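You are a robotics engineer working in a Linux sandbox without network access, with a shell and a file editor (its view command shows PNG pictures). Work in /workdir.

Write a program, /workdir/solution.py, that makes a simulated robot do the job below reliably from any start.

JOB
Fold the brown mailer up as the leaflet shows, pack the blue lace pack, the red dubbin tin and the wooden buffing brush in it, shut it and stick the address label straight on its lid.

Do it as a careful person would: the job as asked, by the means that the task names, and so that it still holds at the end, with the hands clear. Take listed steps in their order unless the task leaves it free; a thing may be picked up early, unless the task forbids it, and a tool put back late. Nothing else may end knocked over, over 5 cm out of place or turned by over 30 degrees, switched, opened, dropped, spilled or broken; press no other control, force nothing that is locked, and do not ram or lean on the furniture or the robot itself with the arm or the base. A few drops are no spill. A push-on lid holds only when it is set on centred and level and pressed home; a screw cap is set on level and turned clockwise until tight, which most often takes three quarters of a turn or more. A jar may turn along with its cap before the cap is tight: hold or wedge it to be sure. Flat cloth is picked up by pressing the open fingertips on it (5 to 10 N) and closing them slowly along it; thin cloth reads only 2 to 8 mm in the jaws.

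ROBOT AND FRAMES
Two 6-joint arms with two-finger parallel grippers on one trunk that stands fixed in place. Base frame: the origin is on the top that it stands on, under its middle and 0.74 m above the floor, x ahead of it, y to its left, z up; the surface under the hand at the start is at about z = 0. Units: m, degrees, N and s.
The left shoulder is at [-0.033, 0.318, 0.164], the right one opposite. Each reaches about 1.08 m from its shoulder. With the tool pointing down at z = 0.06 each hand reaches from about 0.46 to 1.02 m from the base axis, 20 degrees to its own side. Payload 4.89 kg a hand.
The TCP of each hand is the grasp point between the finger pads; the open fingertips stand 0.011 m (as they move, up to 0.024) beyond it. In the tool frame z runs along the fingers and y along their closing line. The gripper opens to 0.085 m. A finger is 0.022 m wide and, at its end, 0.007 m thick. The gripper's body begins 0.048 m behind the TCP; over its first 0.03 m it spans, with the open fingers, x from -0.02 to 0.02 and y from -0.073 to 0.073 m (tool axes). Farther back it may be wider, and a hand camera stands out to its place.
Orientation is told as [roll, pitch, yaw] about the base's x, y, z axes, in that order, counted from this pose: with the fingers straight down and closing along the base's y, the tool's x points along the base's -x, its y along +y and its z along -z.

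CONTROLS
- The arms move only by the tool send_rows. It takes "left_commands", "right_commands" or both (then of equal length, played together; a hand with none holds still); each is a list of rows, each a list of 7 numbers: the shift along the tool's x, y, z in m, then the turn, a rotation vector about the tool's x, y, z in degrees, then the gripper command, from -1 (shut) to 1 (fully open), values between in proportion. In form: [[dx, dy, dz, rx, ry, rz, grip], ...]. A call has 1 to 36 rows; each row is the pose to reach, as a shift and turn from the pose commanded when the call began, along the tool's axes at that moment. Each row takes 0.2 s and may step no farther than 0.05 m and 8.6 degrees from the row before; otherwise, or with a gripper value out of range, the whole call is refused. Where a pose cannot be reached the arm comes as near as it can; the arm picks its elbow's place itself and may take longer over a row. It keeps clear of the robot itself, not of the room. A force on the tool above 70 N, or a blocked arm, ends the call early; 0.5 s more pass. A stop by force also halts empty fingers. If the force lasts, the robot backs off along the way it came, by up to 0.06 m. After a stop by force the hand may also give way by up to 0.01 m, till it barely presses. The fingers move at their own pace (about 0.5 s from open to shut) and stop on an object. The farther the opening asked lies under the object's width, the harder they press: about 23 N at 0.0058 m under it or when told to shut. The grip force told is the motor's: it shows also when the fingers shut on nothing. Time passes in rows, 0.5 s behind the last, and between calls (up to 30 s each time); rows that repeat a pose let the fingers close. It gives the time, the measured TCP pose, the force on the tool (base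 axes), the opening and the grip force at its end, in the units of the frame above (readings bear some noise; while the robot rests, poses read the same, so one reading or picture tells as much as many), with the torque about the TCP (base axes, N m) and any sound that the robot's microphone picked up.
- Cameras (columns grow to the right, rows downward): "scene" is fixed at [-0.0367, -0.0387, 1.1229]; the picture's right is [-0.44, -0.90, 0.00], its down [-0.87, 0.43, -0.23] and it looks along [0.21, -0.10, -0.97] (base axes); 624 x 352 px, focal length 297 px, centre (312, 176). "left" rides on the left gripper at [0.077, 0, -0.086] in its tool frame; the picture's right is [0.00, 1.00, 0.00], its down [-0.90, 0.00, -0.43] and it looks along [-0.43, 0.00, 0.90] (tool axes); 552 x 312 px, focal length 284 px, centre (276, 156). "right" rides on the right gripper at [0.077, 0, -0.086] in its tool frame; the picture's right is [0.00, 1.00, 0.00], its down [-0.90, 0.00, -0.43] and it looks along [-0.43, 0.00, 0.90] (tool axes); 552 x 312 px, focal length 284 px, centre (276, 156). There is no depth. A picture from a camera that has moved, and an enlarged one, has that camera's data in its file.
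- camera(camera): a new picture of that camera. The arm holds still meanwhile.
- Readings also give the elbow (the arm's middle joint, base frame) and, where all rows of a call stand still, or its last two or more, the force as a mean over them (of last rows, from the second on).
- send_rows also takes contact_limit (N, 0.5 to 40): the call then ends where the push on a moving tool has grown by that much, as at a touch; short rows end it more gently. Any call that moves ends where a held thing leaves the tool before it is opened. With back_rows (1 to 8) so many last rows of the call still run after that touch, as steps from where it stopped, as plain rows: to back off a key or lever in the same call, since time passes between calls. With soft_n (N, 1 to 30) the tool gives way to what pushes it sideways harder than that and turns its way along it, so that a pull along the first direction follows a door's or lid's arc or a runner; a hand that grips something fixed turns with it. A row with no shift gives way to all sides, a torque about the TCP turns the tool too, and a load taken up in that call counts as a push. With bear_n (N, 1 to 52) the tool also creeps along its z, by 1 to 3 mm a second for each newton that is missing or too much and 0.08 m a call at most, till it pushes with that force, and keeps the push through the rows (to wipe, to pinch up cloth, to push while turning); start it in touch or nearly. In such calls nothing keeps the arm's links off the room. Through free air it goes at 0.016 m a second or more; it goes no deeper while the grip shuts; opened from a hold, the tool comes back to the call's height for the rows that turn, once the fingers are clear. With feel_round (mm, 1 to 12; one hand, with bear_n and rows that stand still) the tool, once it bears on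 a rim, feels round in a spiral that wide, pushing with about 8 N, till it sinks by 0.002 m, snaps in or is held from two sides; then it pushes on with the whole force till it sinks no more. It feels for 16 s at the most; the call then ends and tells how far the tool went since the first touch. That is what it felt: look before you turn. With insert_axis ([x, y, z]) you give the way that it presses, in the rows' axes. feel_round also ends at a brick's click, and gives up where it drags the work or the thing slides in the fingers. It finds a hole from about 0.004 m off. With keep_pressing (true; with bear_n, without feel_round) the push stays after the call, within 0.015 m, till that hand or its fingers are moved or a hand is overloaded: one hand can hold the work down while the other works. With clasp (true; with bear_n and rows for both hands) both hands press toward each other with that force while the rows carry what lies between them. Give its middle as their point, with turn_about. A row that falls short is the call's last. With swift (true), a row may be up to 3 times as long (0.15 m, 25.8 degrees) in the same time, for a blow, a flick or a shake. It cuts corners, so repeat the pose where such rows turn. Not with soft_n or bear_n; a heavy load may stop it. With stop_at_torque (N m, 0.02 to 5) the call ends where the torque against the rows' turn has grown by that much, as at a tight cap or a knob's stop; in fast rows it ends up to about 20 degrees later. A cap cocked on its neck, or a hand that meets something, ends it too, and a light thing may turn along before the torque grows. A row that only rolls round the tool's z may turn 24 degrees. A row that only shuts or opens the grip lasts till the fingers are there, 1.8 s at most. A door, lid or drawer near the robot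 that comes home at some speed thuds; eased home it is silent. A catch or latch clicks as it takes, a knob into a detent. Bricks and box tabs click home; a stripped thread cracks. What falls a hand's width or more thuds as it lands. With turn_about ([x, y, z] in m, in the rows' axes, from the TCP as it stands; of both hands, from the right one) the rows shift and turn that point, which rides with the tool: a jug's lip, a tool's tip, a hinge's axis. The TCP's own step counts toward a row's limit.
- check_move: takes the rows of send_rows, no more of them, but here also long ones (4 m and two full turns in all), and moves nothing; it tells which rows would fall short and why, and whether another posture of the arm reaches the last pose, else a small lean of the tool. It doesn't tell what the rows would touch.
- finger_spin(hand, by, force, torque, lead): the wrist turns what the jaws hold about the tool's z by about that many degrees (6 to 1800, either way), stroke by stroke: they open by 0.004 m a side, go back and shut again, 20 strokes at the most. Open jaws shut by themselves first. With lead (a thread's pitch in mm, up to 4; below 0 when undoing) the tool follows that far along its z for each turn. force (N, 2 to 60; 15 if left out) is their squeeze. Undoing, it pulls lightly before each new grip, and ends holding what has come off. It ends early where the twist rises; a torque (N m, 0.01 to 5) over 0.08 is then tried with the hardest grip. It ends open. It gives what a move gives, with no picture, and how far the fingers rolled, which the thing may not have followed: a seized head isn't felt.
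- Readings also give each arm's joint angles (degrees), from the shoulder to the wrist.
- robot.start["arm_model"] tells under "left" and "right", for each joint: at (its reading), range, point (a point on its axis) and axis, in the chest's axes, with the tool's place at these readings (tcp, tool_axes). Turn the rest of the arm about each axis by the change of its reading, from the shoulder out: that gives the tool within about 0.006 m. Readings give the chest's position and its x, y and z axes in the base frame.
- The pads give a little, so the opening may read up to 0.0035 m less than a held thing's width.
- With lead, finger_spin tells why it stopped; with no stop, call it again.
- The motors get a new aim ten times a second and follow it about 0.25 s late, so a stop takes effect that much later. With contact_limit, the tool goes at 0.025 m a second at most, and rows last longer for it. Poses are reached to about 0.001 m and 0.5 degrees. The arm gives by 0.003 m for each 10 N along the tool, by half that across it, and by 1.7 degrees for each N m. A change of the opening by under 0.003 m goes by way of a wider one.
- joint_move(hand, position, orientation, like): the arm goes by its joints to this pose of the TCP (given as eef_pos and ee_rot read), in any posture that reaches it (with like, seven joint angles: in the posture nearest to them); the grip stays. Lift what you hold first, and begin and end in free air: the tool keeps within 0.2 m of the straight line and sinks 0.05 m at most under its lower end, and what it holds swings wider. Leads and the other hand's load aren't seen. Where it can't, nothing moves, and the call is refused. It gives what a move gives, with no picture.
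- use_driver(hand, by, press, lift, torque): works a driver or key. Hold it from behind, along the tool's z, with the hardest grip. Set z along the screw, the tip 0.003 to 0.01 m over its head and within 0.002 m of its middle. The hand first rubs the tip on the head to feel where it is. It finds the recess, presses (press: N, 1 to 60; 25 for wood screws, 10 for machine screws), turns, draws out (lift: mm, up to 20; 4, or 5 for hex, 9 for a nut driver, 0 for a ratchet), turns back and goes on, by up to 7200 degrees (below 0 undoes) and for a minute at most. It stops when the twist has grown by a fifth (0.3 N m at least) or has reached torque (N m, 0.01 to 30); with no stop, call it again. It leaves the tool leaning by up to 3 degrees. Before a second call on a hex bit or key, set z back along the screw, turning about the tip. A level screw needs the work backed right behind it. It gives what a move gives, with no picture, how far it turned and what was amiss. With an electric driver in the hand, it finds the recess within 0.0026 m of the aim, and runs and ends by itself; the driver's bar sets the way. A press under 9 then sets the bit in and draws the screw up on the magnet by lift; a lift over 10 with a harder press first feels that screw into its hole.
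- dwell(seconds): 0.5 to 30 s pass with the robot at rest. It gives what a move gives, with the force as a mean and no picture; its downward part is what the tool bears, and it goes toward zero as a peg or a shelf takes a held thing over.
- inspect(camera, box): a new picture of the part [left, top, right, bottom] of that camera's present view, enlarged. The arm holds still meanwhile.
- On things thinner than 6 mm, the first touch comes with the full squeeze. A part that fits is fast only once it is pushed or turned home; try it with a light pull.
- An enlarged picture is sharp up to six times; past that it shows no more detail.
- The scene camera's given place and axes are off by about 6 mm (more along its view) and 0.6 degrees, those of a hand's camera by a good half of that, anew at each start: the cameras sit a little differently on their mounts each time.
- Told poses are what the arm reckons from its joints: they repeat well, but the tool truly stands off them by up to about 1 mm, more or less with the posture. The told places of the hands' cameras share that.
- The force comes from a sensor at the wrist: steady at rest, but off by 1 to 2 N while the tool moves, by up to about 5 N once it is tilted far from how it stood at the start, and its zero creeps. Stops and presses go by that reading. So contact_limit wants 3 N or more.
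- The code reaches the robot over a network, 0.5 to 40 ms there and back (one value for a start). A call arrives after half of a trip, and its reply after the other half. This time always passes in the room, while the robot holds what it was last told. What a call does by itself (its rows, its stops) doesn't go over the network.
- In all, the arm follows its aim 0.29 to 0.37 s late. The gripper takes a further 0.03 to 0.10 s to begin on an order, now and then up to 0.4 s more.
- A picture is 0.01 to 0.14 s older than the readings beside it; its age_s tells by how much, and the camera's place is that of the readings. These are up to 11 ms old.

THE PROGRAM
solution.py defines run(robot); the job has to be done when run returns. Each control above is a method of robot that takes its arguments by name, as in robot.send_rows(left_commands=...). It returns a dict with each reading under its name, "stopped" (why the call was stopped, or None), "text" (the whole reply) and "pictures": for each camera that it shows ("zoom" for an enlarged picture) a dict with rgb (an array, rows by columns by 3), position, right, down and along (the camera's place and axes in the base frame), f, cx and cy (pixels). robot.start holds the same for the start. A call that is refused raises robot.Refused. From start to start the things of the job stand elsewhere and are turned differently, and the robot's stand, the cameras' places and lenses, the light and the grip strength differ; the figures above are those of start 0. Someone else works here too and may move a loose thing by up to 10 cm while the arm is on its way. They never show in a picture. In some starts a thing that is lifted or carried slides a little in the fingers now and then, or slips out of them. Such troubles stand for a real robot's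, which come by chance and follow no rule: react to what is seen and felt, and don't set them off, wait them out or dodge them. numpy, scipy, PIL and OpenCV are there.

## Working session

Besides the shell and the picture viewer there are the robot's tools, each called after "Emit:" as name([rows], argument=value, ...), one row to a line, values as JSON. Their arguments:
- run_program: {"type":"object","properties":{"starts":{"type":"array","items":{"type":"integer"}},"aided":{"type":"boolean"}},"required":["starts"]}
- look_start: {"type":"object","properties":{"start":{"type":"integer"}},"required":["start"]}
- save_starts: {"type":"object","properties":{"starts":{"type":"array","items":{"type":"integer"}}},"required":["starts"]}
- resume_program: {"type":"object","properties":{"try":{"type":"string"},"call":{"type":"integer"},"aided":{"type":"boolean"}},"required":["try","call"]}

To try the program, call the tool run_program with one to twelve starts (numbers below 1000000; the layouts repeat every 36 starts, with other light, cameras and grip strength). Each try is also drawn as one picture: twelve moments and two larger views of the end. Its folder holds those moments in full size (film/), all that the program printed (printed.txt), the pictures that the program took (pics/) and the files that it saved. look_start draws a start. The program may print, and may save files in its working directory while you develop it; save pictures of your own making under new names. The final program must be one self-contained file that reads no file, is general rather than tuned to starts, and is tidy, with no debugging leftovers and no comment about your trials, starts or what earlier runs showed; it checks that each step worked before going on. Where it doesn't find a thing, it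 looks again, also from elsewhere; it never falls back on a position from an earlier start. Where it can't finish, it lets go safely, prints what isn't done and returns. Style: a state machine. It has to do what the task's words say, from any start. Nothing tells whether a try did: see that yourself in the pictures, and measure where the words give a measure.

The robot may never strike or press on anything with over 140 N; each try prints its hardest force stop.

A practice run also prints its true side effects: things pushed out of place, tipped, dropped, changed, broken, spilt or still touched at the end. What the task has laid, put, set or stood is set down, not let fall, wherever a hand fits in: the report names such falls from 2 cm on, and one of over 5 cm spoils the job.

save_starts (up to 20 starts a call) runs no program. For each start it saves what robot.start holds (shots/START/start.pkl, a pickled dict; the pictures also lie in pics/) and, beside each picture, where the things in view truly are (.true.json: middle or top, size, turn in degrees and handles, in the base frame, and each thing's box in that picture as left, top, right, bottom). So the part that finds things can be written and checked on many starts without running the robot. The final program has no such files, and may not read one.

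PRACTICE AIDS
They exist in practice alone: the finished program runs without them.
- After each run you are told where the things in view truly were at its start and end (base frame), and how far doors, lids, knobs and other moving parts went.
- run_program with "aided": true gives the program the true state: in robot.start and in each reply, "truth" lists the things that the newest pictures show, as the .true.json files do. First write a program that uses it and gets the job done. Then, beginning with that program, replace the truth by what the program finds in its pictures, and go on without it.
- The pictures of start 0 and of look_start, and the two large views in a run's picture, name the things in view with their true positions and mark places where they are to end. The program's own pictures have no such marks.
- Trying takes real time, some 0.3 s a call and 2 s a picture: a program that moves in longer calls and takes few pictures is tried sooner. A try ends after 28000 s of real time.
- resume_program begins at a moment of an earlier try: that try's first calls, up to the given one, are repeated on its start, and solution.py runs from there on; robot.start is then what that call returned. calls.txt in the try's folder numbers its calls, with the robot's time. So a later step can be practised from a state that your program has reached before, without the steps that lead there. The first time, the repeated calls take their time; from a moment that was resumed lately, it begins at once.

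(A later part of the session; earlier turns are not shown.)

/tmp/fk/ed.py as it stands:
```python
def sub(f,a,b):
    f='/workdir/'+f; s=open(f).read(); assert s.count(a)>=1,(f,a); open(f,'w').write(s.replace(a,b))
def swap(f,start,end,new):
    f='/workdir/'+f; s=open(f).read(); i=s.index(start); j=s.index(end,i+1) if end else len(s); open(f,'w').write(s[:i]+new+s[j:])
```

```bash
cd /workdir; cat src/e_rig.py; cat dev/calls.py dev/tabs.py; ls runs | tail -22
```

```text
# --------------------------------------------------------------------------
# Moving the hands
# --------------------------------------------------------------------------

GIVE = 0.3  # mm that the arm yields for each newton along the tool
FIRM = 16.0  # N of grip that hold the goods; the full grip may crush them


def command(start, T, gap):
    return [float(value) for value in (*(inv(start) @ T)[:3, 3] / 1000, *turn_between(start, T), 2 * gap / OPEN - 1)]


def is_slight(shortfall):
    short = re.search(r"short by ([\d.]+) m and ([\d.]+)", shortfall)
    return bool(short) and float(short[1]) < 0.011 and float(short[2]) < 5


class Rig:
    """The robot, moved through keys (pose, finger gap) in the base frame."""

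    def __init__(self, robot, room):
        self.robot, self.room, self.reading = robot, room, robot.start
        self.aim = {hand: self.at(hand) for hand in HANDS}
        self.gap = {hand: min(self.opening(hand), OPEN) for hand in HANDS}
        self.shut = dict.fromkeys(HANDS, 0.0)  # the gap that is asked for where a key has none
        self.loads = {}  # hand: (balls in the tool's frame, their radius) for what it carries
        self.heard = ""

    def at(self, hand):
        axes = Rotation.from_euler("xyz", self.reading[f"{hand}_ee_rot"], degrees=True).as_matrix() @ DOWN
        return pose(1000 * np.array(self.reading[f"{hand}_eef_pos"]), axes)

    def opening(self, hand):
        return 1000 * self.reading[f"{hand}_finger_gap"]

    def force(self, hand):
        return np.array(self.reading[f"{hand}_contact_force"])

    def squeeze(self, hand):
        return self.reading[f"{hand}_grip_force"]

    def angles(self, hand):
        read, aimed = np.delete(self.reading[f"{hand}_joint angles"], 2), joints(hand, self.aim[hand], 12)
        read[4] = 180 - read[4] if hand == "left" else read[4]
        return np.where(np.isnan(aimed), read, aimed)

    def balls(self, hand):
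        return arm_shape(hand, self.angles(hand), self.gap[hand])[1]

    def send(self, rows, **options):
        """Plays rows {hand: keys}. Returns whether an asked-for touch ended them."""
        while any(rows.values()):
            count = min(np.argmax([norm(turn_between(self.aim[hand], T)) > 165 for T, _ in keys[:36]] + [True])
                        for hand, keys in rows.items())
            commands = {f"{hand}_commands": self.commands(hand, keys[:count]) for hand, keys in rows.items()}
            self.reading = self.robot.send_rows(**commands, **options)
            self.heard += self.reading.get("heard", "")
            stopped = self.reading["stopped"] or next(
                (text for name, text in self.reading.items() if "out of reach" in name), None)
            if stopped:
                return self.go_on(stopped, rows, count, options)
            rows = {hand: keys[count:] for hand, keys in rows.items()}
        return False

    def go_on(self, stopped, rows, count, options):
        """Deals with a call that ended early. Card that springs off the fingers ends one, and
        so does a row that falls a little short: after these the rows go on."""
        idle = {hand: [(self.aim[hand], self.gap[hand])] for hand in HANDS if hand not in rows}
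        self.aim.update({hand: self.at(hand) for hand in (HANDS if self.reading["stopped"] else rows)})
        if "as was asked" in stopped:
            return True
        sprung = "left the tool" in stopped
        if sprung and any(hand in self.loads for hand in rows):
            raise Trouble("what the hand held has slipped out")
        if not sprung and not is_slight(stopped):
            raise (Cramped if "short by" in stopped else Trouble)(f"the arm stopped: {stopped}")
        if any(norm(keys[0][0][:3, 3] - self.aim[hand][:3, 3]) > 2 for hand, keys in idle.items()):
            self.move(idle, 60)
        done = int(re.search(r"\d+|$", stopped)[0] or count) - sprung
        rest = {hand: keys[done:] for hand, keys in rows.items()}
        self.gap.update({hand: keys[0][1] for hand, keys in rest.items() if keys})
        return self.move(rest, 245, **options)

    def commands(self, hand, keys):
        start, rows = self.aim[hand], []
        for T, gap in keys:
            if abs(gap - self.gap[hand]) > 3.2 or gap == 0:
                self.gap[hand] = gap
            rows.append(command(start, T, self.gap[hand]))
            self.aim[hand] = T
        return rows

    def rehearse(self, hand, keys):
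        """Asks the robot whether it would take a hand through these keys."""
        keys = thinned(keys)
        rows = [command(self.aim[hand], *keys[k]) for k in np.linspace(0, len(keys) - 1, min(len(keys), 36), dtype=int)]
        for name, text in self.robot.check_move(**{f"{hand}_commands": rows}).items():
            if "fall short" in name and not is_slight(text):
                raise Cramped(f"the arm would stop: {text}")

    def move(self, ways, speed=100.0, settle=0, **options):
        """Moves the hands together through their keys {hand: keys}, at up to speed mm/s."""
        rows = {hand: [(self.aim[hand], self.gap[hand])] for hand in ways}
        for keys in zip(*ways.values()):
            pairs = [(rows[hand][-1], (T, gap or self.shut[hand])) for hand, (T, gap) in zip(ways, keys)]
            need = max(max(norm(B[:3, 3] - A[:3, 3]) / (0.2 * speed), norm(turn_between(A, B)) / 8.2)
                       for (A, _), (B, _) in pairs)
            count = max(1, int(np.ceil(need - 1e-6)))
            for hand, ((A, a), (B, b)) in zip(ways, pairs):
                rows[hand] += [(blend(A, B, u), a + u * (b - a)) for u in np.arange(1, count + 1) / count]
        return self.send({hand: keys[1:] + keys[-1:] * settle for hand, keys in rows.items()}, **options)

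    def nudge(self, hand, shift, speed=30.0, **options):
        return self.move({hand: [(shifted(self.aim[hand], shift), self.gap[hand])]}, speed, **options)

    def fingers(self, hand, gap):
        self.move({hand: [(self.aim[hand], gap)]}, settle=1)

    def grip(self, hand, width):
        """Shuts the fingers, firmly but no harder, on something at most this wide. Returns whether they hold it."""
        gap = width + 2.0
        while gap > 10:
            self.gap[hand] = gap = gap - (2 if self.squeeze(hand) > 4 else 3.5)
            self.fingers(hand, gap)
            if self.squeeze(hand) > FIRM:
                self.shut[hand] = gap
                return self.opening(hand) < width + 6
        return False

    def unload(self, hand):
        self.shut[hand] = 0.0
        del self.loads[hand]

    def dwell(self, seconds):
        self.reading = self.robot.dwell(seconds=seconds)

    def routes(self, moves, berth, shy):
        """The routes for moves (hand, joint angles, gap) made one after the other, or None."""
        boxes = self.room.card(as_seen=berth < 5)
        arms = {hand: (self.angles(hand), self.gap[hand]) for hand in HANDS}
        legs = []
        for hand, q, gap in moves:
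            other = arm_shape(OTHER[hand], *arms[OTHER[hand]])[1]
            if arms_gap(arm_shape(hand, q, gap)[1], other) < shy - 5:
                return None
            legs.append((hand, arms[hand][0], q, max(gap, arms[hand][1]), other))
            arms[hand] = q, gap
        routes = []
        for hand, start, end, gap, other in legs:
            gap_at = functools.partial(self.room.travel_gap, hand, gap=gap, other=other, boxes=boxes,
                                       load=self.loads.get(hand), shy=shy)
            routes.append(find_route(gap_at, start, end, berth))
            if routes[-1] is None:
                return None
        return routes

    def follow(self, hand, route, gap):
        """Takes a hand along a route. Small errors add up on a long way, so its aim is then taken afresh."""
        poses = arm_shape(hand, route, gap)[0]
        kept = [0]
        for k in range(1, len(poses) - 1):
            A, B = poses[kept[-1]], poses[k + 1]
            if norm(B[:3, 3] - A[:3, 3]) > 96 or norm(turn_between(A, B)) > 16.4 or \
                    np.abs(route[k + 1] - route[kept[-1]])[:5].max() > 14:
                kept.append(k)
        if np.ptp(route, axis=0).max() > 0.01 or gap != self.gap[hand]:
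            self.move({hand: [(poses[k], gap) for k in kept[1:] + [-1]]}, 240, settle=3)
            self.aim[hand] = self.at(hand)

    def rests(self, hand, balls):
        """Postures in which an arm keeps clear of the other one's balls, the nearest first."""
        now = self.angles(hand)
        postures = np.vstack([now, RESTS + now * (0, 0, 0, 0, 0, 1)])
        boxes = self.room.card()
        clear = self.room.travel_gap(hand, postures[:, None], self.gap[hand], balls, boxes).min(1)
        clear[0] = clear[0] if self.aim[hand][2, 3] > 300 else -np.inf
        cost = cramp(clear, 0) + np.abs(postures - now).max(1)
        return [(hand, postures[k], self.gap[hand]) for k in np.argsort(cost) if np.isfinite(cost[k])]

    def travel(self, strokes, alone=False):
        if not self.try_travel(strokes, alone):
            raise Cramped("the arms find no clear way")

    def try_travel(self, strokes, alone=False, shy=0.0):
        """Takes hands through free air to the first of their keys {hand: keys}.
        Unless one is to move alone, a hand without keys gets out of their way.
        Where the robot stops them short of itself, they draw apart and go on with a wider berth."""
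        goals = {hand: (hand, joints(hand, keys[0][0], 4), keys[0][1]) for hand, keys in strokes.items()}
        if np.isnan([q for _, q, _ in goals.values()]).any():
            return False
        orders = list(itertools.permutations(goals.values())) if alone or len(goals) == 2 else []
        for hand in () if alone else goals:
            last = [goals[OTHER[hand]]] if len(goals) == 2 else []
            for rest in self.rests(OTHER[hand], key_balls(hand, strokes[hand]))[:4]:
                orders.append([rest, goals[hand], *last])
                orders += [[aside, rest, goals[hand], *last] for aside in self.rests(hand, arm_shape(*rest)[1][None])[:1]]
        for berth, moves in itertools.product((22, 11, 5, 2), orders):
            routes = self.routes(moves, berth, shy)
            if routes:
                break
        else:
            return False
        try:
            for (hand, _, gap), route in zip(moves, routes):
                self.follow(hand, route, gap)
            return True
        except Cramped:
            for hand in 2 * tuple(goals if alone else HANDS):
                self.make_room(hand, shy + 10)
            if shy >= 20:
                raise
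            return self.try_travel(strokes, alone, shy + 10)

    def clearance(self, hand, T, boxes, shy=0.0):
        gap = self.room.travel_gap(hand, joints(hand, T, 2), self.gap[hand], self.balls(OTHER[hand]), boxes,
                                   self.loads.get(hand), shy)
        return np.nan_to_num(gap, nan=-1000, neginf=-1000)

    def attempt(self, hand, T, gap):
        """Whether a short, straight move went through."""
        with contextlib.suppress(Trouble):
            return not self.move({hand: [(T, gap)]}, 60, settle=1)

    def make_room(self, hand, shy):
        """Takes a hand in free air one step toward where it has most room."""
        ways = shifted(self.aim[hand], list(itertools.product((0, -12, 12), repeat=3)))
        clear = self.clearance(hand, ways, self.room.card(), shy)
        better = [ways[k] for k in np.argsort(-clear)[:3] if clear[0] < min(clear[k], ROOMY)]
        any(self.attempt(hand, T, self.gap[hand]) for T in better)

    def press(self, hand, on, force):
        """Presses the fingertips down with about this force on what is expected at the key `on`."""
        free = self.force(hand)[2]
        self.move({hand: [(shifted(on[0], -GIVE * force * Z), on[1])]}, 30, settle=1)
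        for _ in range(6):
            missing = force - (self.force(hand)[2] - free)
            if abs(missing) < 1.5 + 0.15 * force:
                return
            self.nudge(hand, -GIVE * missing * Z, settle=1)
        raise Trouble("the fingers do not bear where they should")

    def slide(self, hand, keys, force):
        """Moves pressed fingertips along with a steady force, and lifts them off."""
        self.move({hand: keys}, 70, bear_n=force)
        self.nudge(hand, 12 * Z, settle=2)
        self.aim[hand] = self.at(hand)

    def feel(self, hand, on):
        """How much higher than at the key `on` the fingertips meet what is under them."""
        self.press(hand, on, 5)
        return self.at(hand)[2, 3] - on[0][2, 3]

    def back_off(self, hand, wider):
        """Opens a hand that may be touching something, and draws it back and up as far as there is room."""
        clearance, attempt = functools.partial(self.clearance, hand), functools.partial(self.attempt, hand)
        self.aim[hand] = self.at(hand)
        if wider and clearance(self.aim[hand], self.room.card()) < 8:
            attempt(self.aim[hand], min(self.opening(hand) + wider, OPEN))
        for _ in range(6):
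            here, back = self.aim[hand], -self.aim[hand][:3, 2]
            ways = [shifted(here, shift) for shift in (30 * back + 4 * Z, 20 * back + 20 * Z, 30 * Z)]
            ways += sorted((shifted(here, 20 * (Z + heading(way))) for way in range(0, 360, 45)),
                           key=lambda T: -clearance(T, []))[:3]
            ways = [T for T in ways if clearance(T, []) > np.clip(clearance(here, []), -100, 0) - 2]
            if clearance(here, self.room.card()) >= 8 or not any(attempt(T, self.gap[hand]) for T in ways):
                break
"""calls.py RUN a b : readings and true angles for calls a..b"""
import sys
from lib import *
from data import replies,at
run,a,b=sys.argv[1],int(sys.argv[2]),int(sys.argv[3]); R=replies(run); T={}; last={}
V=lambda v:','.join('%.0f'%x for x in v)
for i,r in enumerate(R):
    for t in r.get('truth') or []: T[t['name'].replace('brown mailer ','')]=t
    if not a<=i<=b or 'left_eef_pos' not in r: continue
    TRUE.clear(); TRUE.update(T); M=true_pose('brown mailer'); s='#%d t%.0f M(%s)'%(i,r['clock'],V(spot_of(M)))
    for h in HANDS:
        P=inv(M)@at(r,h); g=1000*r[h+'_finger_gap']
        s+=' %s(%s g%.0f F%s)'%(h[0],V(apply(P,(0,0,finger_length(g)))),g,V(M[:3,:3].T@r[h+'_contact_force']))
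    for n in PANELS:
        v=T.get(n,{}).get('now')
        if v is not None and abs(v-last.get(n,0))>1.5: s+=' %s=%.0f'%(SHORT(n),v); last[n]=v
    print(s,(r.get('stopped') or '')[11:60],r.get('heard',''))
import sys,glob,os
from lib import *
from data import replies,at
def rows(run):
    T={}
    for i,r in enumerate(replies(run)):
        fresh=set()
        for t in r.get('truth') or []: n=t['name'].replace('brown mailer ',''); T[n]=t; fresh.add(n)
        if 'left_eef_pos' not in r: continue
        for side,s in SIDES.items():
            N=[side+' '+n for n in ('outer wall','wall top','inner wall')]
            if not all(n in T for n in N): continue
            a=[T[n]['now'] for n in N]
            TRUE.clear(); TRUE.update(T); M=true_pose('brown mailer')
            for h in HANDS:
                g=1000*r[h+'_finger_gap']; p=apply(inv(M)@at(r,h),(0,0,finger_length(g)))
                if sum(a)>250 and abs(p[0]*s-100)<8 and p[2]<33 and g<20:
                    tab=apply(panel_poses(dict(zip(N,a)))[N[2]],(s*263,0,1.5))
                    F=M[:3,:3].T@r[h+'_contact_force']
                    yield i,'%s z%.0f x%.1f g%.1f F%.0f,%.0f top%.0f tab%.1f,%.1f%s %s'%(side[0],p[2],p[0]*s,g,F[0]*s,F[2],a[1],tab[0]*s,tab[2],'' if set(N)<=fresh else '?','CLICK'*('click' in r.get('heard','')))
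if __name__=='__main__':
    for run in sys.argv[1:]:
        for i,t in rows(run): print(run[-3:],i,t)
092_start239
092_start240
092_start241
092_start244
093_start220
093_start238
094_start220
095_start252
095_start253
095_start254
095_start255
095_start256
095_start257
095_start258
095_start259
095_start260
095_start261
095_start262
095_start263
097_start263
098_start263
099_start263
```

```bash
cd /workdir; cat src/f_sight.py; cat src/b_mailer.py
```

```text
# --------------------------------------------------------------------------
# Finding things in pictures
# --------------------------------------------------------------------------

def camera_pose(picture):
    axes = np.transpose([picture[name] for name in ("right", "down", "along")])
    return pose(1000 * np.array(picture["position"]), Rotation.from_matrix(axes).as_matrix())


def hidden(eye, points, balls, radii):
    """Which points a set of balls hides from the eye."""
    rays, balls = np.float32(points - eye), np.float32(balls - eye)
    reach = norm(rays)[:, None]
    ahead = rays @ balls.T / reach
    along = np.clip(ahead, 0, reach)
    return (along * (along - 2 * ahead) < np.float32(radii ** 2 - norm(balls) ** 2)).any(1)


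def ramp(value, none, full):
    return np.clip((value - none) / (full - none), 0, 1)


COLOURS = {
    "brown": lambda view, red, yellow, warmth: ramp(warmth, 3, 26) * ramp(view.logs[..., 2], 548, 535),
    "pale": lambda view, red, yellow, warmth: ramp(warmth, 24, 1),
    "orange": lambda view, red, yellow, warmth: ramp(red - 0.2 * yellow, 8, 19) * ramp(red, 50, 38),
    "red": lambda view, red, yellow, warmth: ramp(red - 0.6 * yellow, 8, 45),
    "blue": lambda view, red, yellow, warmth: ramp(warmth, -3, -40),
    "cream": lambda view, red, yellow, warmth: ramp(yellow, 0, 5),
    "grey": lambda view, red, yellow, warmth: ramp(np.hypot(cv2.blur(red, (5, 5)) / 2, cv2.blur(yellow, (5, 5))), 4.5, 1.5),
    "vivid": lambda view, red, yellow, warmth: ramp(np.hypot(red, yellow), 10, 25),
    "dark": lambda view, red, yellow, warmth: ramp(view.shade(), 25, 70) * ramp(np.hypot(red, yellow), 32, 20),
    "light": lambda view, red, yellow, warmth: ramp(view.shade(), 85, 5),
}


class Lens:
    """What is learnt of a camera: how it really sits on its mount, and the colour that it gives the grey table."""

    def __init__(self, name, picture):
        self.name, self.offset, self.white, self.balanced = name, np.eye(4), np.float32([2, 2]), False
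        self.f, self.centre = picture["f"], np.array([picture["cx"], picture["cy"]]) - 0.5
        self.spread = np.repeat((6.0, 0.6) if name == "scene" else (3.5, 0.35), 3)
        self.wobble = 12.0 if name == "scene" else 4.0  # how far off one picture's place may be

    def frames(self, local):
        """Which points, given in the camera's frame, are inside its picture."""
        return (self.f * np.abs(local[:, :2]) < self.centre * local[:, 2:]).all(1)

    def balance(self, views):
        """Finds the commonest near-grey between the robot's feet."""
        points = dots(range(-60, 340, 12), range(-480, 481, 12), 0)
        logs = np.vstack([sample(view.logs, view.pixels(points)[0][None])[0][view.sees(points)] for view in views])
        tints = -np.diff(logs[(logs.max(1) < 550) & (logs.min(1) > 460)])
        for reach in (16, 12, 8, 6, 4):
            near = norm(tints - self.white) < reach
            if near.sum() > 40:
                self.white, self.balanced = np.median(tints[near], 0), True


class View:
    """A picture, less the parts that the robot covers."""

    def __init__(self, lens, picture, balls, radii):
        self.lens, self.told = lens, camera_pose(picture)
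        self.f, self.centre, self.colours = lens.f, lens.centre, {}
        self.logs = 100 * np.log(cv2.GaussianBlur(np.float32(picture["rgb"]), (0, 0), 0.7) + 8)
        rows, columns = self.logs.shape[:2]
        v, u = np.mgrid[1.5:rows:4, 1.5:columns:4]
        rays = np.stack([u - self.centre[0], v - self.centre[1], 0 * u + self.f], -1).reshape(-1, 3)
        covered = hidden(np.zeros(3), 3000 / self.f * rays, apply(inv(self.told), balls), radii + 4).reshape(u.shape)
        self.open = np.float32(cv2.resize(np.float32(covered), (columns, rows)) == 0)
        if lens.name == "scene":  # dark housings stand close before it
            self.open *= 1 - cv2.dilate(cv2.erode(np.uint8(self.shade() > 50), np.ones((31, 31))), np.ones((41, 41)))

    def eye(self):
        return self.told @ self.lens.offset

    def pixels(self, points):
        """Where points show in the picture, and where they are in the camera's frame."""
        local = apply(inv(self.eye()), points)
        return self.centre + self.f * local[..., :2] / np.maximum(local[..., 2:], 10), local

    def sees(self, points):
        pixels, local = self.pixels(points)
        return (sample(self.open, pixels[None])[0] == 1) & (local[:, 2] > 30)

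    def silhouette(self, faces):
        mask = np.zeros(self.open.shape, np.uint8)
        for face in faces:
            pixels, local = self.pixels(face)
            if (local[:, 2] > 10).sum() > 2:
                cv2.fillPoly(mask, [np.int32(16 * pixels[local[:, 2] > 10])], 1, shift=4)
        return np.float32(mask)

    def tints(self):
        """Redness and yellowness against the table's grey, and the warmth of both, which is 30 for the card."""
        red, yellow = (self.logs[..., k] - self.logs[..., k + 1] - self.lens.white[k] for k in (0, 1))
        return red, yellow, 0.47 * red + 0.88 * yellow

    def shade(self):
        """How much darker than the light parts of the picture each pixel is."""
        return np.percentile(self.logs[::4, ::4, 2], 80) - self.logs[..., 2]

    def colour(self, name):
        """How much each pixel looks like this colour, from 0 to 1."""
        white, image = self.colours.get(name, (None, None))
        if white is not self.lens.white:
            white, image = self.colours[name] = self.lens.white, COLOURS[name](self, *self.tints())
        return image

    def flattened(self, image, corner, step, size):
        """An image of this view, laid on a level grid (rows along x) that begins at a corner."""
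        inward = inv(self.eye())
        plane = np.column_stack([step * inward[:3, 1], step * inward[:3, 0], apply(inward, corner)])
        to_pixels = np.array([(self.f, 0, self.centre[0]), (0, self.f, self.centre[1]), Z]) @ plane
        flat = cv2.warpPerspective(image, to_pixels, tuple(size[::-1]), flags=cv2.INTER_LINEAR | cv2.WARP_INVERSE_MAP)
        flat[np.add.outer(plane[2, 1] * np.arange(size[0]), plane[2, 0] * np.arange(size[1])) + plane[2, 2] < 30] = 0
        return flat


def sample(image, pixels):
    return cv2.remap(image, np.float32(pixels), None, cv2.INTER_LINEAR)


def slab(outline, low, high):
    """The faces of an upright prism."""
    under, over = (np.array([(x, y, z) for x, y, *_ in outline], float) for z in (low, high))
    return [over, under] + [np.array([under[k - 1], under[k], over[k], over[k - 1]]) for k in range(len(outline))]


def oblong(width, length):
    return [(x * width / 2, y * length / 2) for x, y in ((1, -1), (1, 1), (-1, 1), (-1, -1))]


def dots(xs, ys, z):
    return np.array([(x, y, z) for x in xs for y in ys], float)


class Figure:
    """The look of a rigid thing: faces whose outline parts its colour from the rest, and marks and
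    blanks where that colour is and where it isn't. The thing itself may hide all but the share `shown`
    of them. Its state is its spot."""

    def __init__(self, colour, faces, marks, blanks, period=360.0, edge_colour=None, shown=1.0):
        self.colour, self.edge_colour, self.period = colour, edge_colour or colour, period
        self.outlines = [along_outline(face, 6) for face in faces]
        self.marks, self.blanks, self.shown, self.tumbled = marks, blanks, shown, []
        self.least_share, self.shows_aslant_only = 0.36 if edge_colour else 0.55 * shown, shown < 0.5

    def faces(self, state):
        frame = lying(*state)
        return [apply(frame, outline) for outline in self.outlines]


class MailerFigure(Figure):
    """The mailer with its creases at these angles. Its state is its spot and the angles
    of the creases that are off the table and not locked by the folds made so far."""

    def __init__(self, angles, folds):
        self.angles, self.loose = dict(angles), {}
        locked = [f"{side} {name}" for side in SIDES if f"{side} inner wall" in folds for name in SIDE_PANELS]
        for name, (parent, _, _) in PANELS.items():
            if (name in angles or parent in self.loose) and name not in locked:
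                self.loose[name] = 14 if name in angles and name != "lid" else 10
        if locked:
            self.angles["front wall"], self.loose["front wall"] = 87, 3
        if "lid" in folds:
            self.angles["back wall"], self.loose = 90, {"front wall": 3, "back wall": 2, "lid": 6}
        poses = panel_poses(self.angles)
        marks = [apply(T, 0.85 * along_outline(PANELS[name][2], 45) + 0.15 * PANELS[name][2].mean(0))
                 for name, T in poses.items()]
        around = dots(range(-300, 301, 25), range(-175, 351, 25), 0)
        off = box_distance(mailer_boxes(np.eye(4), [angles]), around)
        super().__init__("brown", [outline for _, _, outline in PANELS.values()], np.vstack(marks),
                         around[(off > 14) & (off < 40)])
        self.skins = [(1,) if T[2, 2] == 1 else (1, -1) for T in poses.values()]

    def angles_at(self, state):
        return {**self.angles, **dict(zip(self.loose, state[3:]))}

    def faces(self, state):
        frame, poses = lying(*state[:3]), panel_poses(self.angles_at(state))
        return [apply(frame @ T, outline + skin * CARD / 2 * Z)
                for T, outline, skins in zip(poses.values(), self.outlines, self.skins) for skin in skins]


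def slab_figure(colour, outline, low, high, border=8.0, period=180.0):
    faces = slab(outline, low, high)[:1 if low == high else None]
    rim = along_outline(faces[0], 2 * border)
    inside, outside = (rim * (*(1 + s * border / np.max(outline, 0)), 1) for s in (-0.8, 1.5))
    return Figure(colour, faces, inside, outside, period)


@functools.cache
def goods_figure(name, level):
    """How one of the goods looks on this level, and how it may look after a fall."""
    width, length, height = GOODS[name]
    if name == "lace pack":
        upright, tumbled = slab_figure("blue", oblong(width, length), level, level + height), []
    elif name == "buffing brush":
        upright = slab_figure("orange", oblong(width, length), level + 8, level + height)
        tumbled = [slab_figure("orange", oblong(11, length), level, level + width, 5)]
    else:
        disc = width / 2 * np.array([heading(way) for way in range(0, 360, 12)])
        upright, on_rim = slab_figure("red", disc[:, :2], level + 9, level + height, period=1), disc[:, ::-1]
        tumbled = [Figure("red", [on_rim + (x, 0, level + width / 2) for x in (1, 9)],
                          on_rim[on_rim[:, 2] > 9] + (5, 0, level + width / 2), 1.5 * disc + (level + 30) * Z, shown=0.7),
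                   Figure("red", slab(disc[:, :2], level, level + 8), disc + (level + 4) * Z,
                          np.vstack([1.4 * disc, 0.5 * disc + height * Z]) + level * Z, period=1, shown=0.3)]
    upright.tumbled = tumbled
    return upright


FIGURES = {
    "mailer": MailerFigure({}, {}),
    "leaflet": Figure("brown", [apply(LEAFLET_FACE @ pose(151.5 * Y), slab(oblong(420, 303), 0, 0)[0])],
                      apply(LEAFLET_FACE, dots(range(-162, 163, 81), (65, 195), 0)),
                      apply(LEAFLET_FACE, dots(range(-162, 163, 54), (15, 145, 255), 0)), edge_colour="cream"),
    "board": slab_figure("brown", oblong(140, 270), 0, BOARD_TOP, 14),
    "feeder": Figure("dark", slab(oblong(*LABEL), 0, FEEDER_TOP)[:1],
                     np.vstack([dots(range(-50, 51, 25), (55, 85), FEEDER_TOP), dots((-55, 55), (-5, 15, 35), FEEDER_TOP)]),
                     dots((-41, -14, 14, 41), (-10, 14, 38), FEEDER_TOP), edge_colour="light"),
    **{name: goods_figure(name, BOARD_TOP) for name in GOODS},
}
FEEDER_BODY = Figure("dark", slab(np.add(oblong(120, 110), (0, 40)), 0, FEEDER_TOP), FIGURES["feeder"].marks, None)
STUCK_LABEL = slab_figure("pale", oblong(*LABEL), LABEL_AT[2], LABEL_AT[2], 5)
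ROUGH = np.array([10.0, 10.0, 6.0])  # how far off a spot may be before it is fitted


def mosaic(views, votes, corner, step, size):
    """The mean of the views' votes (value times weight, weight) on a level grid, and their weight."""
    total = sum(view.flattened(vote, corner, step, size) for view, vote in zip(views, votes))
    return total[..., 0] / (total[..., 1] + 0.1), total[..., 1]


def colour_votes(views, colour):
    return [np.dstack([(2 * view.colour(colour) - 1) * view.open, view.open]) for view in views]


def table_extent(views):
    """The lowest and highest x and y at which the views show the grey table, or the robot stands on it."""
    corner, step, extent = np.array([-800.0, -1600.0]), 5, np.array([(-20.0, -490.0), (130.0, 490.0)])
    if views:
        votes = [vote * (view.logs.max(2, keepdims=True) < 552) for view, vote in zip(views, colour_votes(views, "grey"))]
        grey = np.uint8(mosaic(views, votes, (*corner, 0), step, (360, 640))[0] > 0.1)
        grey = cv2.morphologyEx(grey, cv2.MORPH_OPEN, np.ones((9, 9)))
        for axis in (0, 1):
            span = [*extent[:, axis], *(corner[axis] + step * np.flatnonzero(grey.sum(1 - axis) * step > 160))]
            extent[:, axis] = min(span), max(span)
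    return extent


def clutter(views, table, known):
    """Blocks for the coloured things on the table that are none of those known, given as sets of points."""
    votes, step, blocks = colour_votes(views, "vivid"), 10, {}
    for view, vote in zip(views, votes):
        hulls = [points[cv2.convexHull(np.float32(view.pixels(points)[0]), returnPoints=False)[:, 0]] for points in known]
        vote *= 1 - cv2.dilate(view.silhouette(hulls), np.ones((7, 7)))[..., None]
    vivid = mosaic(views, votes, (*(table[0] + 20), 0), step, np.int32((table[1] - table[0] - 40) / step))[0] > 0.6
    for k, cells in enumerate(ndimage.find_objects(ndimage.label(ndimage.binary_opening(vivid, np.ones((4, 4))))[0])):
        low, high = (table[0] + 20 + step * np.array([getattr(cut, end) for cut in cells]) for end in ("start", "stop"))
        blocks[f"clutter {k}"] = Box(np.eye(4), (*(low - step), 0), (*high, 60))
    return blocks


def red_speck(views, table):
    """Where on the table the views show most red, or None. No more than a speck shows of the tin when it is upside down."""
    votes = [np.dstack([view.colour("red") * view.open, view.open]) for view in views]
    amount = cv2.blur(mosaic(views, votes, (*(table[0] + 15), 0), 5, np.int32(table[1] - table[0] - 30) // 5)[0], (13, 13))
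    return table[0] + 15 + 5 * np.array(np.unravel_index(amount.argmax(), amount.shape)) if amount.max() > 0.018 else None


def locate(figure, views, low, high):
    """The few spots between two corners at which a figure's marks agree best with the views, and how well (up to 1)."""
    points = np.vstack([figure.marks, figure.blanks])
    weights = np.concatenate([np.full(len(each), s / len(each)) for each, s in ((figure.marks, 1), (figure.blanks, -1))])
    step = 5 if norm(points[:, :2]).max() < 120 else 10
    reach = int(norm(points[:, :2]).max() / step) + 1
    cells = np.int32((np.subtract(high, low)) / step) + 1
    levels, level_of = np.unique(np.round(points[:, 2] / 6) * 6, return_inverse=True)
    votes = colour_votes(views, figure.colour)
    maps = [cv2.blur(mosaic(views, votes, (*(np.array(low) - reach * step), z), step, cells + 2 * reach)[0], (2, 2))
            for z in levels]
    best, yaws = np.full(cells, -np.inf, np.float32), np.zeros(cells)
    for yaw in np.arange(0, figure.period, min(150 / reach, 8)):
        places = np.minimum(np.int32(np.round((points @ rot(Z, yaw).T)[:, :2] / step + 0.5)) + reach, 2 * reach)
        score = np.zeros(cells, np.float32)
        for (i, j), level, weight in zip(places, level_of, weights):
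            cv2.scaleAdd(maps[level][i:i + cells[0], j:j + cells[1]], weight / 2, score, score)
        yaws[score > best], best = yaw, np.maximum(best, score)
    peaks = np.argwhere(best == ndimage.maximum_filter(best, 5))
    peaks = peaks[np.argsort(-best[tuple(peaks.T)])[:4]]
    return [(np.append(low + step * peak, yaws[tuple(peak)]), best[tuple(peak)]) for peak in peaks]


TAPS = np.arange(-14, 15)


def find_edges(view, image, faces, reach):
    """Looks across a figure's outline for the edge of its colour, up to `reach` away. Returns the outline's points
    in view (their numbers, places in the camera's frame, normals) and the edge's offsets in pixels, or NaN."""
    pixels, local = view.pixels(np.vstack(faces))
    ahead = view.pixels(np.vstack([np.roll(face, -1, 0) for face in faces]))[0] - pixels
    behind = pixels - view.pixels(np.vstack([np.roll(face, 1, 0) for face in faces]))[0]
    normals = ahead[:, ::-1] * (1, -1) / (norm(ahead)[:, None] + 1e-9)
    sides = sample(view.silhouette(faces), pixels[:, None] + normals[:, None] * np.array([-3, -1.6, 1.6, 3])[:, None])
    outward = np.round(sides) @ (1, 1, -1, -1) / 2
    straight = (ahead * behind).sum(1) > 0.8 * norm(ahead) * norm(behind)
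    rows = np.flatnonzero((np.abs(outward) == 1) & straight & (local[:, 2] > 30) & (norm(ahead) > 0.7))
    normals, stride = normals[rows] * outward[rows, None], np.maximum(reach * view.f / local[rows, 2] / 10, 0.6)
    if not len(rows):
        return rows, local[rows], normals, stride
    across = pixels[rows, None] + (stride[:, None] * normals)[:, None] * TAPS[:, None]
    profile, seen = sample(image, across), sample(view.open, across) == 1
    contrast = ndimage.correlate1d(profile, np.array([1, 1, 1, 1, 0, -1, -1, -1, -1]) / 4, mode="nearest")
    contrast *= ndimage.minimum_filter1d(seen, 7, mode="constant")
    peak = (contrast - 0.012 * np.abs(TAPS)).argmax(1)
    slope = np.maximum(-np.diff(profile), 0) ** 2 * (np.abs(TAPS[1:] - 0.5 - TAPS[peak, None]) < 3)
    offsets = stride * (slope @ (TAPS[1:] - 0.5)) / (slope.sum(1) + 1e-9)
    offsets[contrast[np.arange(len(rows)), peak] < 0.33] = np.nan
    kept = seen[:, np.abs(TAPS) <= 4].all(1)
    return rows[kept], local[rows[kept]], normals[kept], offsets[kept]


class Fit:
    """A figure's state, fitted to the edges in some views from a guess that is good to about `spread`.
    `error` is what remains of that, and `shares` tells for each view how much of the outline was found in place."""

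    def __init__(self, figure, views, guess, spread, reaches=(24, 16, 10, 6, 4, 3), lenses=()):
        self.figure, self.views, self.state, size = figure, views, np.array(guess, float), len(guess)
        spreads = np.concatenate([spread, *(lens.spread for lens in lenses), *([view.lens.wobble] * 3 for view in views)])
        images, gone = [view.colour(figure.edge_colour) for view in views], np.zeros(len(spreads))
        self.radius = norm(figure.marks[:, :2] - figure.marks[:, :2].mean(0)).max()
        for reach in np.minimum(reaches, 4 + self.radius / 5):
            faces = figure.faces(self.state)
            motions = np.stack([np.vstack(figure.faces(self.state + nudge)) - np.vstack(faces)
                                for nudge in 0.01 * np.eye(size)], -1) / 0.01
            parts = []
            for k, (view, image) in enumerate(zip(views, images)):
                rows, local, normals, offsets = find_edges(view, image, faces, reach)
                across = np.column_stack([normals, -(normals * local[:, :2]).sum(1) / local[:, 2]])
                slopes = np.zeros((len(rows), len(spreads)))
                slopes[:, :size] = np.einsum("ni,nij->nj", across @ view.eye()[:3, :3].T, motions[rows])
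                if view.lens in lenses:
                    first = size + 6 * lenses.index(view.lens)
                    slopes[:, first:first + 6] = -np.hstack([across, np.radians(np.cross(local, across))])
                first = size + 6 * len(lenses) + 3 * k
                slopes[:, first:first + 3] = -across
                pixel = local[:, 2] / view.f
                parts.append((slopes, offsets * pixel, np.hypot(0.7, 0.5 * pixel), np.full(len(rows), k)))
            slopes, offsets, noise, view_of = map(np.concatenate, zip(*parts))
            found, offsets = np.isfinite(offsets), np.nan_to_num(offsets)
            misses = offsets
            for tolerance in np.geomspace(reach, 0.3, 7):
                weights = found / (1 + (misses / (noise + tolerance)) ** 2) ** 2 / (2.5 * noise) ** 2
                firmness = (slopes.T * weights) @ slopes + np.diag(spreads ** -2.0)
                change = np.linalg.solve(firmness, slopes.T @ (weights * offsets) - gone / spreads ** 2)
                misses = offsets - slopes @ change
            gone[:size + 6 * len(lenses)] += change[:size + 6 * len(lenses)]
            self.state += change[:size]
            for lens, shift in zip(lenses, change[size:size + 6 * len(lenses)].reshape(-1, 6)):
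                lens.offset = lens.offset @ pose(shift[:3], Rotation.from_rotvec(shift[3:], degrees=True).as_matrix())
        good = found & (np.abs(misses) < 2.5 * noise)
        self.error = np.sqrt(np.diag(inv(firmness)))[:size]
        self.counts = np.bincount(view_of, minlength=len(views))
        self.shares = np.bincount(view_of, good, len(views)) / np.maximum(self.counts, 1)
        self.share = good.sum() / max(len(good), 12)

    def is_sure(self):
        """Whether both the outline and the colour are where they should be."""
        marks = apply(lying(*self.state[:3]), self.figure.marks)
        tones = np.concatenate([sample(view.colour(self.figure.colour), view.pixels(marks)[0][None])[0][view.sees(marks)]
                                for view in self.views])
        return self.share > self.figure.least_share and tones.sum() > 0.4 * self.figure.shown * len(tones)

    def doubt(self):
        """How far off its spot may still be."""
        return norm(self.error[:3] * (1, 1, min(self.radius, 150) / 60 * (self.figure.period > 1)))

    def lead_over(self, other):
        """By how many pixels it agrees better with the views than another fit does. Only the full colour counts for it."""
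        mine, theirs = (fit.figure.faces(fit.state) for fit in (self, other))
        return sum(((2 * ramp(view.colour(self.figure.colour), 0.55, 0.95) - 1) * view.open
                    * (view.silhouette(mine) - view.silhouette(theirs))).sum() for view in self.views)


# --------------------------------------------------------------------------
# The mailer
# --------------------------------------------------------------------------

CARD = 3.0
SIDES = {"right": 1, "left": -1}
SIDE_PANELS = ("front ear", "back ear", "outer wall", "wall top", "inner wall")
GOODS = {"lace pack": (42, 90, 17), "dubbin tin": (53, 53, 18), "buffing brush": (34, 100, 19)}
PACKED_AT = {"lace pack": (-59, 6), "dubbin tin": (56, -14), "buffing brush": (-3, 6)}
LABEL, LABEL_AT = (100, 92), (15, 2, 79)


def both_halves(points):
    return points + [(-x, y) for x, y in points[::-1]]


def make_panels():
    """name: (parent, nearest point of its crease, outline) on the flat blank."""
    panels = {
        "floor": (None, None, both_halves([(103.3, -58.9), (103.3, 58.9)])),
        "front wall": ("floor", (0, -58.9), both_halves([(100, -135.5), (100, -58.9)])),
        "back wall": ("floor", (0, 58.9), both_halves([(100, 58.9), (100, 136.1)])),
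        "lid": ("back wall", (0, 136.1), both_halves([(93, 136.1), (93, 250.5)])),
        "tuck flap": ("lid", (0, 250.5), both_halves([(88, 250.5), (88, 298), (85, 309.5), (76.5, 318), (65, 321)])),
    }
    ear = [(100, 61), (151, 61), (154, 65), (154, 117), (130, 131), (100, 133)]
    right = {
        "front ear": ("front wall", 100, [(x, -y) for x, y in ear[::-1]]),
        "back ear": ("back wall", 100, ear),
        "outer wall": ("floor", 103.3, [(103.3, -60), (180.3, -60), (180.3, 60), (103.3, 60)]),
        "wall top": ("outer wall", 180.3, [(180.3, -56.5), (187, -56.5), (187, 56.5), (180.3, 56.5)]),
        "inner wall": ("wall top", 187, [(187, -56.2), (260, -53), (260, 53), (187, 56.2)]),
        "lid wing": ("lid", 92.3, [(92.3, 138), (104, 139), (118, 144), (130, 152), (145, 167), (160, 187),
                                   (160.5, 220), (92.3, 243)]),
    }
    for side, s in SIDES.items():
        for name, (parent, crease, outline) in right.items():
            parent = parent if parent not in right else f"{side} {parent}"
            panels[f"{side} {name}"] = (parent, (s * crease, 0), [(s * x, y) for x, y in outline[::s]])
    return {name: (parent, crease, np.array([(x, y, CARD / 2) for x, y in outline]))
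            for name, (parent, crease, outline) in panels.items()}


PANELS = make_panels()


def panel_poses(folds):
    """Where the folds (name: degrees) take each panel of the flat blank."""
    poses = {}
    for name, (parent, crease, _) in PANELS.items():
        poses[name] = poses.get(parent, np.eye(4))
        if folds.get(name):
            axis = np.sign([crease[1], -crease[0], 0])
            poses[name] = poses[name] @ hinge((*crease, CARD / 2), axis, folds[name])
    return poses


def along_outline(corners, spacing):
    """Points round a polygon, its corners among them."""
    ends = np.roll(corners, -1, 0)
    return np.vstack([np.linspace(a, b, int(norm(b - a) // spacing) + 1, endpoint=False)
                      for a, b in zip(corners, ends)])


def mailer_rim(folds):
    """Points along the panels' edges. Folding the front wall leaves its ears splayed a little."""
    folds = {**{f"{side} front ear": -12 * ("front wall" in folds) for side in SIDES}, **folds}
    points = np.vstack([apply(T, along_outline(PANELS[name][2], 30)) for name, T in panel_poses(folds).items()])
    return points[np.unique(np.round(points / 12), axis=0, return_index=True)[1]]


class Box:
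    """A block between two corners of its own frame."""

    def __init__(self, frame, low, high):
        low, high = np.array(low, float), np.array(high, float)
        self.frame, self.half = frame @ pose((low + high) / 2), np.float32((high - low) / 2)
        self.inward = np.float32(inv(self.frame))

    def moved(self, frame):
        return Box(frame @ self.frame, -self.half, self.half)

    def corners(self):
        return apply(self.frame, np.array(list(itertools.product((-1, 1), repeat=3))) * self.half)


def mailer_boxes(frame, shapes, sways=(-5, 3, 11)):
    """Blocks for the panels under each of these folds, with the sway of an open lid."""
    boxes = {}
    for folds in shapes:
        for sway in sways if "back wall" in folds and "lid" not in folds else (0,):
            for name, T in panel_poses({**folds, "back wall": folds.get("back wall", 0) + sway}).items():
                outline = PANELS[name][2]
                boxes[name, T.tobytes()] = Box(frame @ T, outline.min(0) - 1.5 * Z, outline.max(0) + 1.5 * Z)
    return list(boxes.values())


def standing_boxes(shapes):
    return [box for box in mailer_boxes(np.eye(4), shapes) if box.corners()[:, 2].max() > 30]


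def box_distance(boxes, points):
    """How far each point is from the nearest block."""
    columns = np.ascontiguousarray(points.reshape(-1, 3).T, np.float32)
    least = np.full(columns.shape[1], np.inf, np.float32)
    for box in boxes:
        local = box.inward[:3, :3] @ columns
        local += box.inward[:3, 3:]
        np.abs(local, out=local)
        local -= box.half[:, None]
        np.maximum(local, 0, out=local)
        local *= local
        np.minimum(least, local.sum(0), out=least)
    return np.sqrt(least).reshape(points.shape[:-1])


def box_gap(boxes, balls, radii):
    """The least distance between blocks and a set of balls."""
    return (box_distance(boxes, balls) - radii).min(-1)
```

```bash
cd /workdir; cat dev/replay.py; cat dev/shuts.py | head -30; cat dev/ed.py; cat dev/data.py
```

```text
"""replay.py RUN [-c] : runs the program kinematically on a run's pictures, dumping states to /tmp/rp/RUN/."""
import sys,pickle,time,traceback,glob,os,json,importlib.util
from PIL import Image
import lib
from lib import *
def pictures(run):
    d='/workdir/runs/%s/'%run
    cam=[int(l.split()[0]) for l in open(d+'calls.txt') if l.strip().endswith('camera')]
    P=sorted(glob.glob(d+'pics/*.png'),key=lambda p:int(os.path.basename(p).split('_')[0]))
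    return [(c,os.path.basename(p)[:-4].split('_')[1],p) for c,p in zip(cam,P[3:])]
def picture(p): return dict(json.load(open(p[:-4]+'.json')),rgb=np.array(Image.open(p).convert('RGB')))
class Diverged(BaseException): pass
class Re:
    Refused=ValueError
    def __init__(s,run):
        s.start=pickle.load(open('/workdir/shots/%s/start.pkl'%run.split('start')[1],'rb')); s.P=pictures(run); s.k=0; s.call=0; s.log=[]
        for c,p in s.start['pictures'].items(): p['rgb']=picture('/workdir/runs/%s/pics/000_%s.png'%(run,c))['rgb']
    def check_move(s,**k): return {}
    def camera(s,camera):
        for k in range(s.k,min(s.k+6,len(s.P))):
            c,name,p=s.P[k]
            if name!=camera: continue
            pic=picture(p)
            if name in HANDS:
                T=camera_pose(pic)@inv(s.eyes.mounts[name]); A=s.eyes.rig.aim[name]
                off=norm(T[:3,3]-A[:3,3])
                if off>25 or norm(turn_between(T,A))>8: continue
            if k>s.k: print('   skipped',[x[:2] for x in s.P[s.k:k]])
            s.k,s.call=k+1,c
            s.log.append(dict(call=c,cam=name,path=p,aim=dict(s.eyes.rig.aim),gap=dict(s.eyes.rig.gap),tag='/'.join(f.name for f in traceback.extract_stack()[-7:-2] if '<' not in f.name)))
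            return dict(pictures={name:pic})
        if 'look_at' in [f.name for f in traceback.extract_stack()] and s.P[s.k][1]==camera:
            print('   snapped',s.P[s.k][:2]); s.eyes.rig.aim[camera]=camera_pose(picture(s.P[s.k][2]))@inv(s.eyes.mounts[camera]); return s.camera(camera)
        raise Diverged('%s wanted; next %s'%(camera,[x[:2] for x in s.P[s.k:s.k+4]]))
class FRig(Rig):
    def at(s,h): return s.aim[h] if hasattr(s,'aim') else Rig.at(s,h)
    def send(s,rows,**o):
        s.reading=dict(s.reading)
        for h,k in rows.items():
            if k: s.aim[h],s.gap[h]=k[-1]
    def opening(s,h): return max(s.gap[h],34) if hasattr(s,'gap') else 85
    def dwell(s,t): pass
    heard=property(lambda s:'click',lambda s,v:0)
    def squeeze(s,h): return 20
    def force(s,h): return np.zeros(3)
    def press(s,h,on,f): s.move({h:[on]})
def V(v): return ','.join('%.0f'%x for x in v)
if __name__=='__main__':
    run=sys.argv[1]; lib.Rig=FRig; R=Re(run); j=Job(R); R.eyes=j.eyes; state=j.survey; d='/tmp/rp/%s/'%run; os.makedirs(d,exist_ok=True)
    while state and state!=j.finish:
        name=state.__name__; out='#%d %s'%(R.call,name); room=j.room
        if name=='drag': out+=' %s%s to %s'%(j.haul[0][0],'@' if 'push' in j.haul[1].legs else '_' if 'on' in j.haul[1].legs else '>',V(spot_of(j.haul[2][-1])))
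        elif j.way and name not in('plan','verify'): out+=' '+j.way.hand[0]
        pickle.dump(dict(room=room,lenses=j.eyes.lenses,mounts=j.eyes.mounts,aim=j.rig.aim,gap=j.rig.gap,state=name,k=R.k,job={k:getattr(j,k) for k in('itinerary','way','haul','hauls_made','setbacks')}),open(d+'%d_%s.pkl'%(R.call,name),'wb'))
        try: state=state()
        except Trouble as e: out+=' !!%s'%e; j.note(e); state=j.recover
        except Diverged as e: print(out,'DIVERGED',e); break
        if name=='survey': out+=' table %s walls %s '%(V(room.table.ravel()),V(room.walls.ravel()))+' '.join('%s@%s'%(n,V(spot_of(b.frame))) for n,b in room.blocks.items() if 'clut' not in n)+str([V(b.corners().min(0)[:2])+'..'+V(b.corners().max(0)[:2]) for n,b in room.blocks.items() if 'clut' in n])
        if name in('plan','verify','survey'): out+=' @'+V(spot_of(room.mailer))
        if name=='verify': out+=' '+' '.join('%s=%.0f'%(SHORT(n),a) for n,a in room.angles.items() if n in PANELS)
        print(out,flush=True)
    pickle.dump(R.log,open(d+'log.pkl','wb'))
"""shuts.py RUN..: force at the end of closing"""
import sys,re,os
from lib import *
from data import replies,at
V=lambda v:','.join('%.0f'%x for x in v)
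for run in map(os.path.basename,sys.argv[1:]):
    R=replies(run); L=open('/workdir/runs/%s/trace.txt'%run).read().split('\n')
    heads=[(int(m.group(1)),m.group(2),l) for l in L for m in [re.match(r'#(\d+) t\d+ (\w+)',l)] if m]
    for k,(c,name,l) in enumerate(heads):
        if name!='shut' or '!!' in l: continue
        hand='left' if 'shut l' in l else 'right'; end=heads[k+1][0]; T={}; S=[]
        for i,r in enumerate(R[:end+1]):
            for t in r.get('truth') or []: T[t['name']]=t
            if i<c or 'left_eef_pos' not in r: continue
            TRUE.clear(); TRUE.update(T); M=true_pose('brown mailer')
            S.append((M,r,[T.get('brown mailer '+n,{}).get('now') for n in ('lid','tuck flap','front wall')]))
        j=[j for j in range(1,len(S)) if S[j][1]['clock']-S[j-1][1]['clock']>3.9 and norm(at(S[j][1],hand)[:3,3]-at(S[j-1][1],hand)[:3,3])<2][-1]
        M,r,a=S[j]; print(run[9:],hand[0],'tcp',(inv(M)@at(r,hand))[:3,3].round(1),'F',V(M[:3,:3].T@r[hand+'_contact_force']),a,'maxtf',max(s[2][1] or 0 for s in S),'moved',V(spot_of(inv(S[1][0])@M)),r.get('heard',''))
def sub(f,a,b):
    f='/workdir/'+(f if '/' in f else 'src/'+f); s=open(f).read(); assert s.count(a)>=1,(f,a); open(f,'w').write(s.replace(a,b))
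def swap(f,start,end,new):
    f='/workdir/'+(f if '/' in f else 'src/'+f); s=open(f).read(); i=s.index(start); j=s.index(end,i+1) if end else len(s); open(f,'w').write(s[:i]+new+s[j:])
import pickle,glob,numpy as np,cv2
from PIL import Image
def load(run):
    d='/workdir/runs/%s/'%run; L=pickle.load(open(d+'log.pkl','rb'))
    P=sorted(glob.glob(d+'pics/*.png'))
    for i,e in enumerate(L):
        e['i']=i; e['pic']['rgb']=np.array(Image.open(d+'pics/000_%s.png'%e['cam'] if i<3 else P[i]).convert('RGB'))
    return L
def sheet(ims,cols,w,labels=None,name='m'):
    T=[]
    for k,im in enumerate(ims):
        t=cv2.resize(np.ascontiguousarray(im),(w,int(w*ims[0].shape[0]/ims[0].shape[1])),interpolation=cv2.INTER_AREA)
        if labels: cv2.putText(t,str(labels[k]),(2,12),0,0.45,(255,255,0),1)
        T.append(t)
    while len(T)%cols: T.append(T[0]*0)
    Image.fromarray(np.vstack([np.hstack(T[k:k+cols]) for k in range(0,len(T),cols)])).save('/workdir/pics/%s.png'%name)
RUNS=['071_start%d'%n for n in (1,2,5,9,20,29,4,10,19,23,27,28)]
def replies(run):
    f=open('/workdir/runs/%s/replies.pkl'%run,'rb'); L=[]
    while True:
        try: L.append(pickle.load(f))
        except EOFError: return L
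def at(r,h):
    from lib import Rotation,DOWN,pose
    return pose(1000*np.array(r[h+'_eef_pos']),Rotation.from_euler('xyz',r[h+'_ee_rot'],degrees=True).as_matrix()@DOWN)
```

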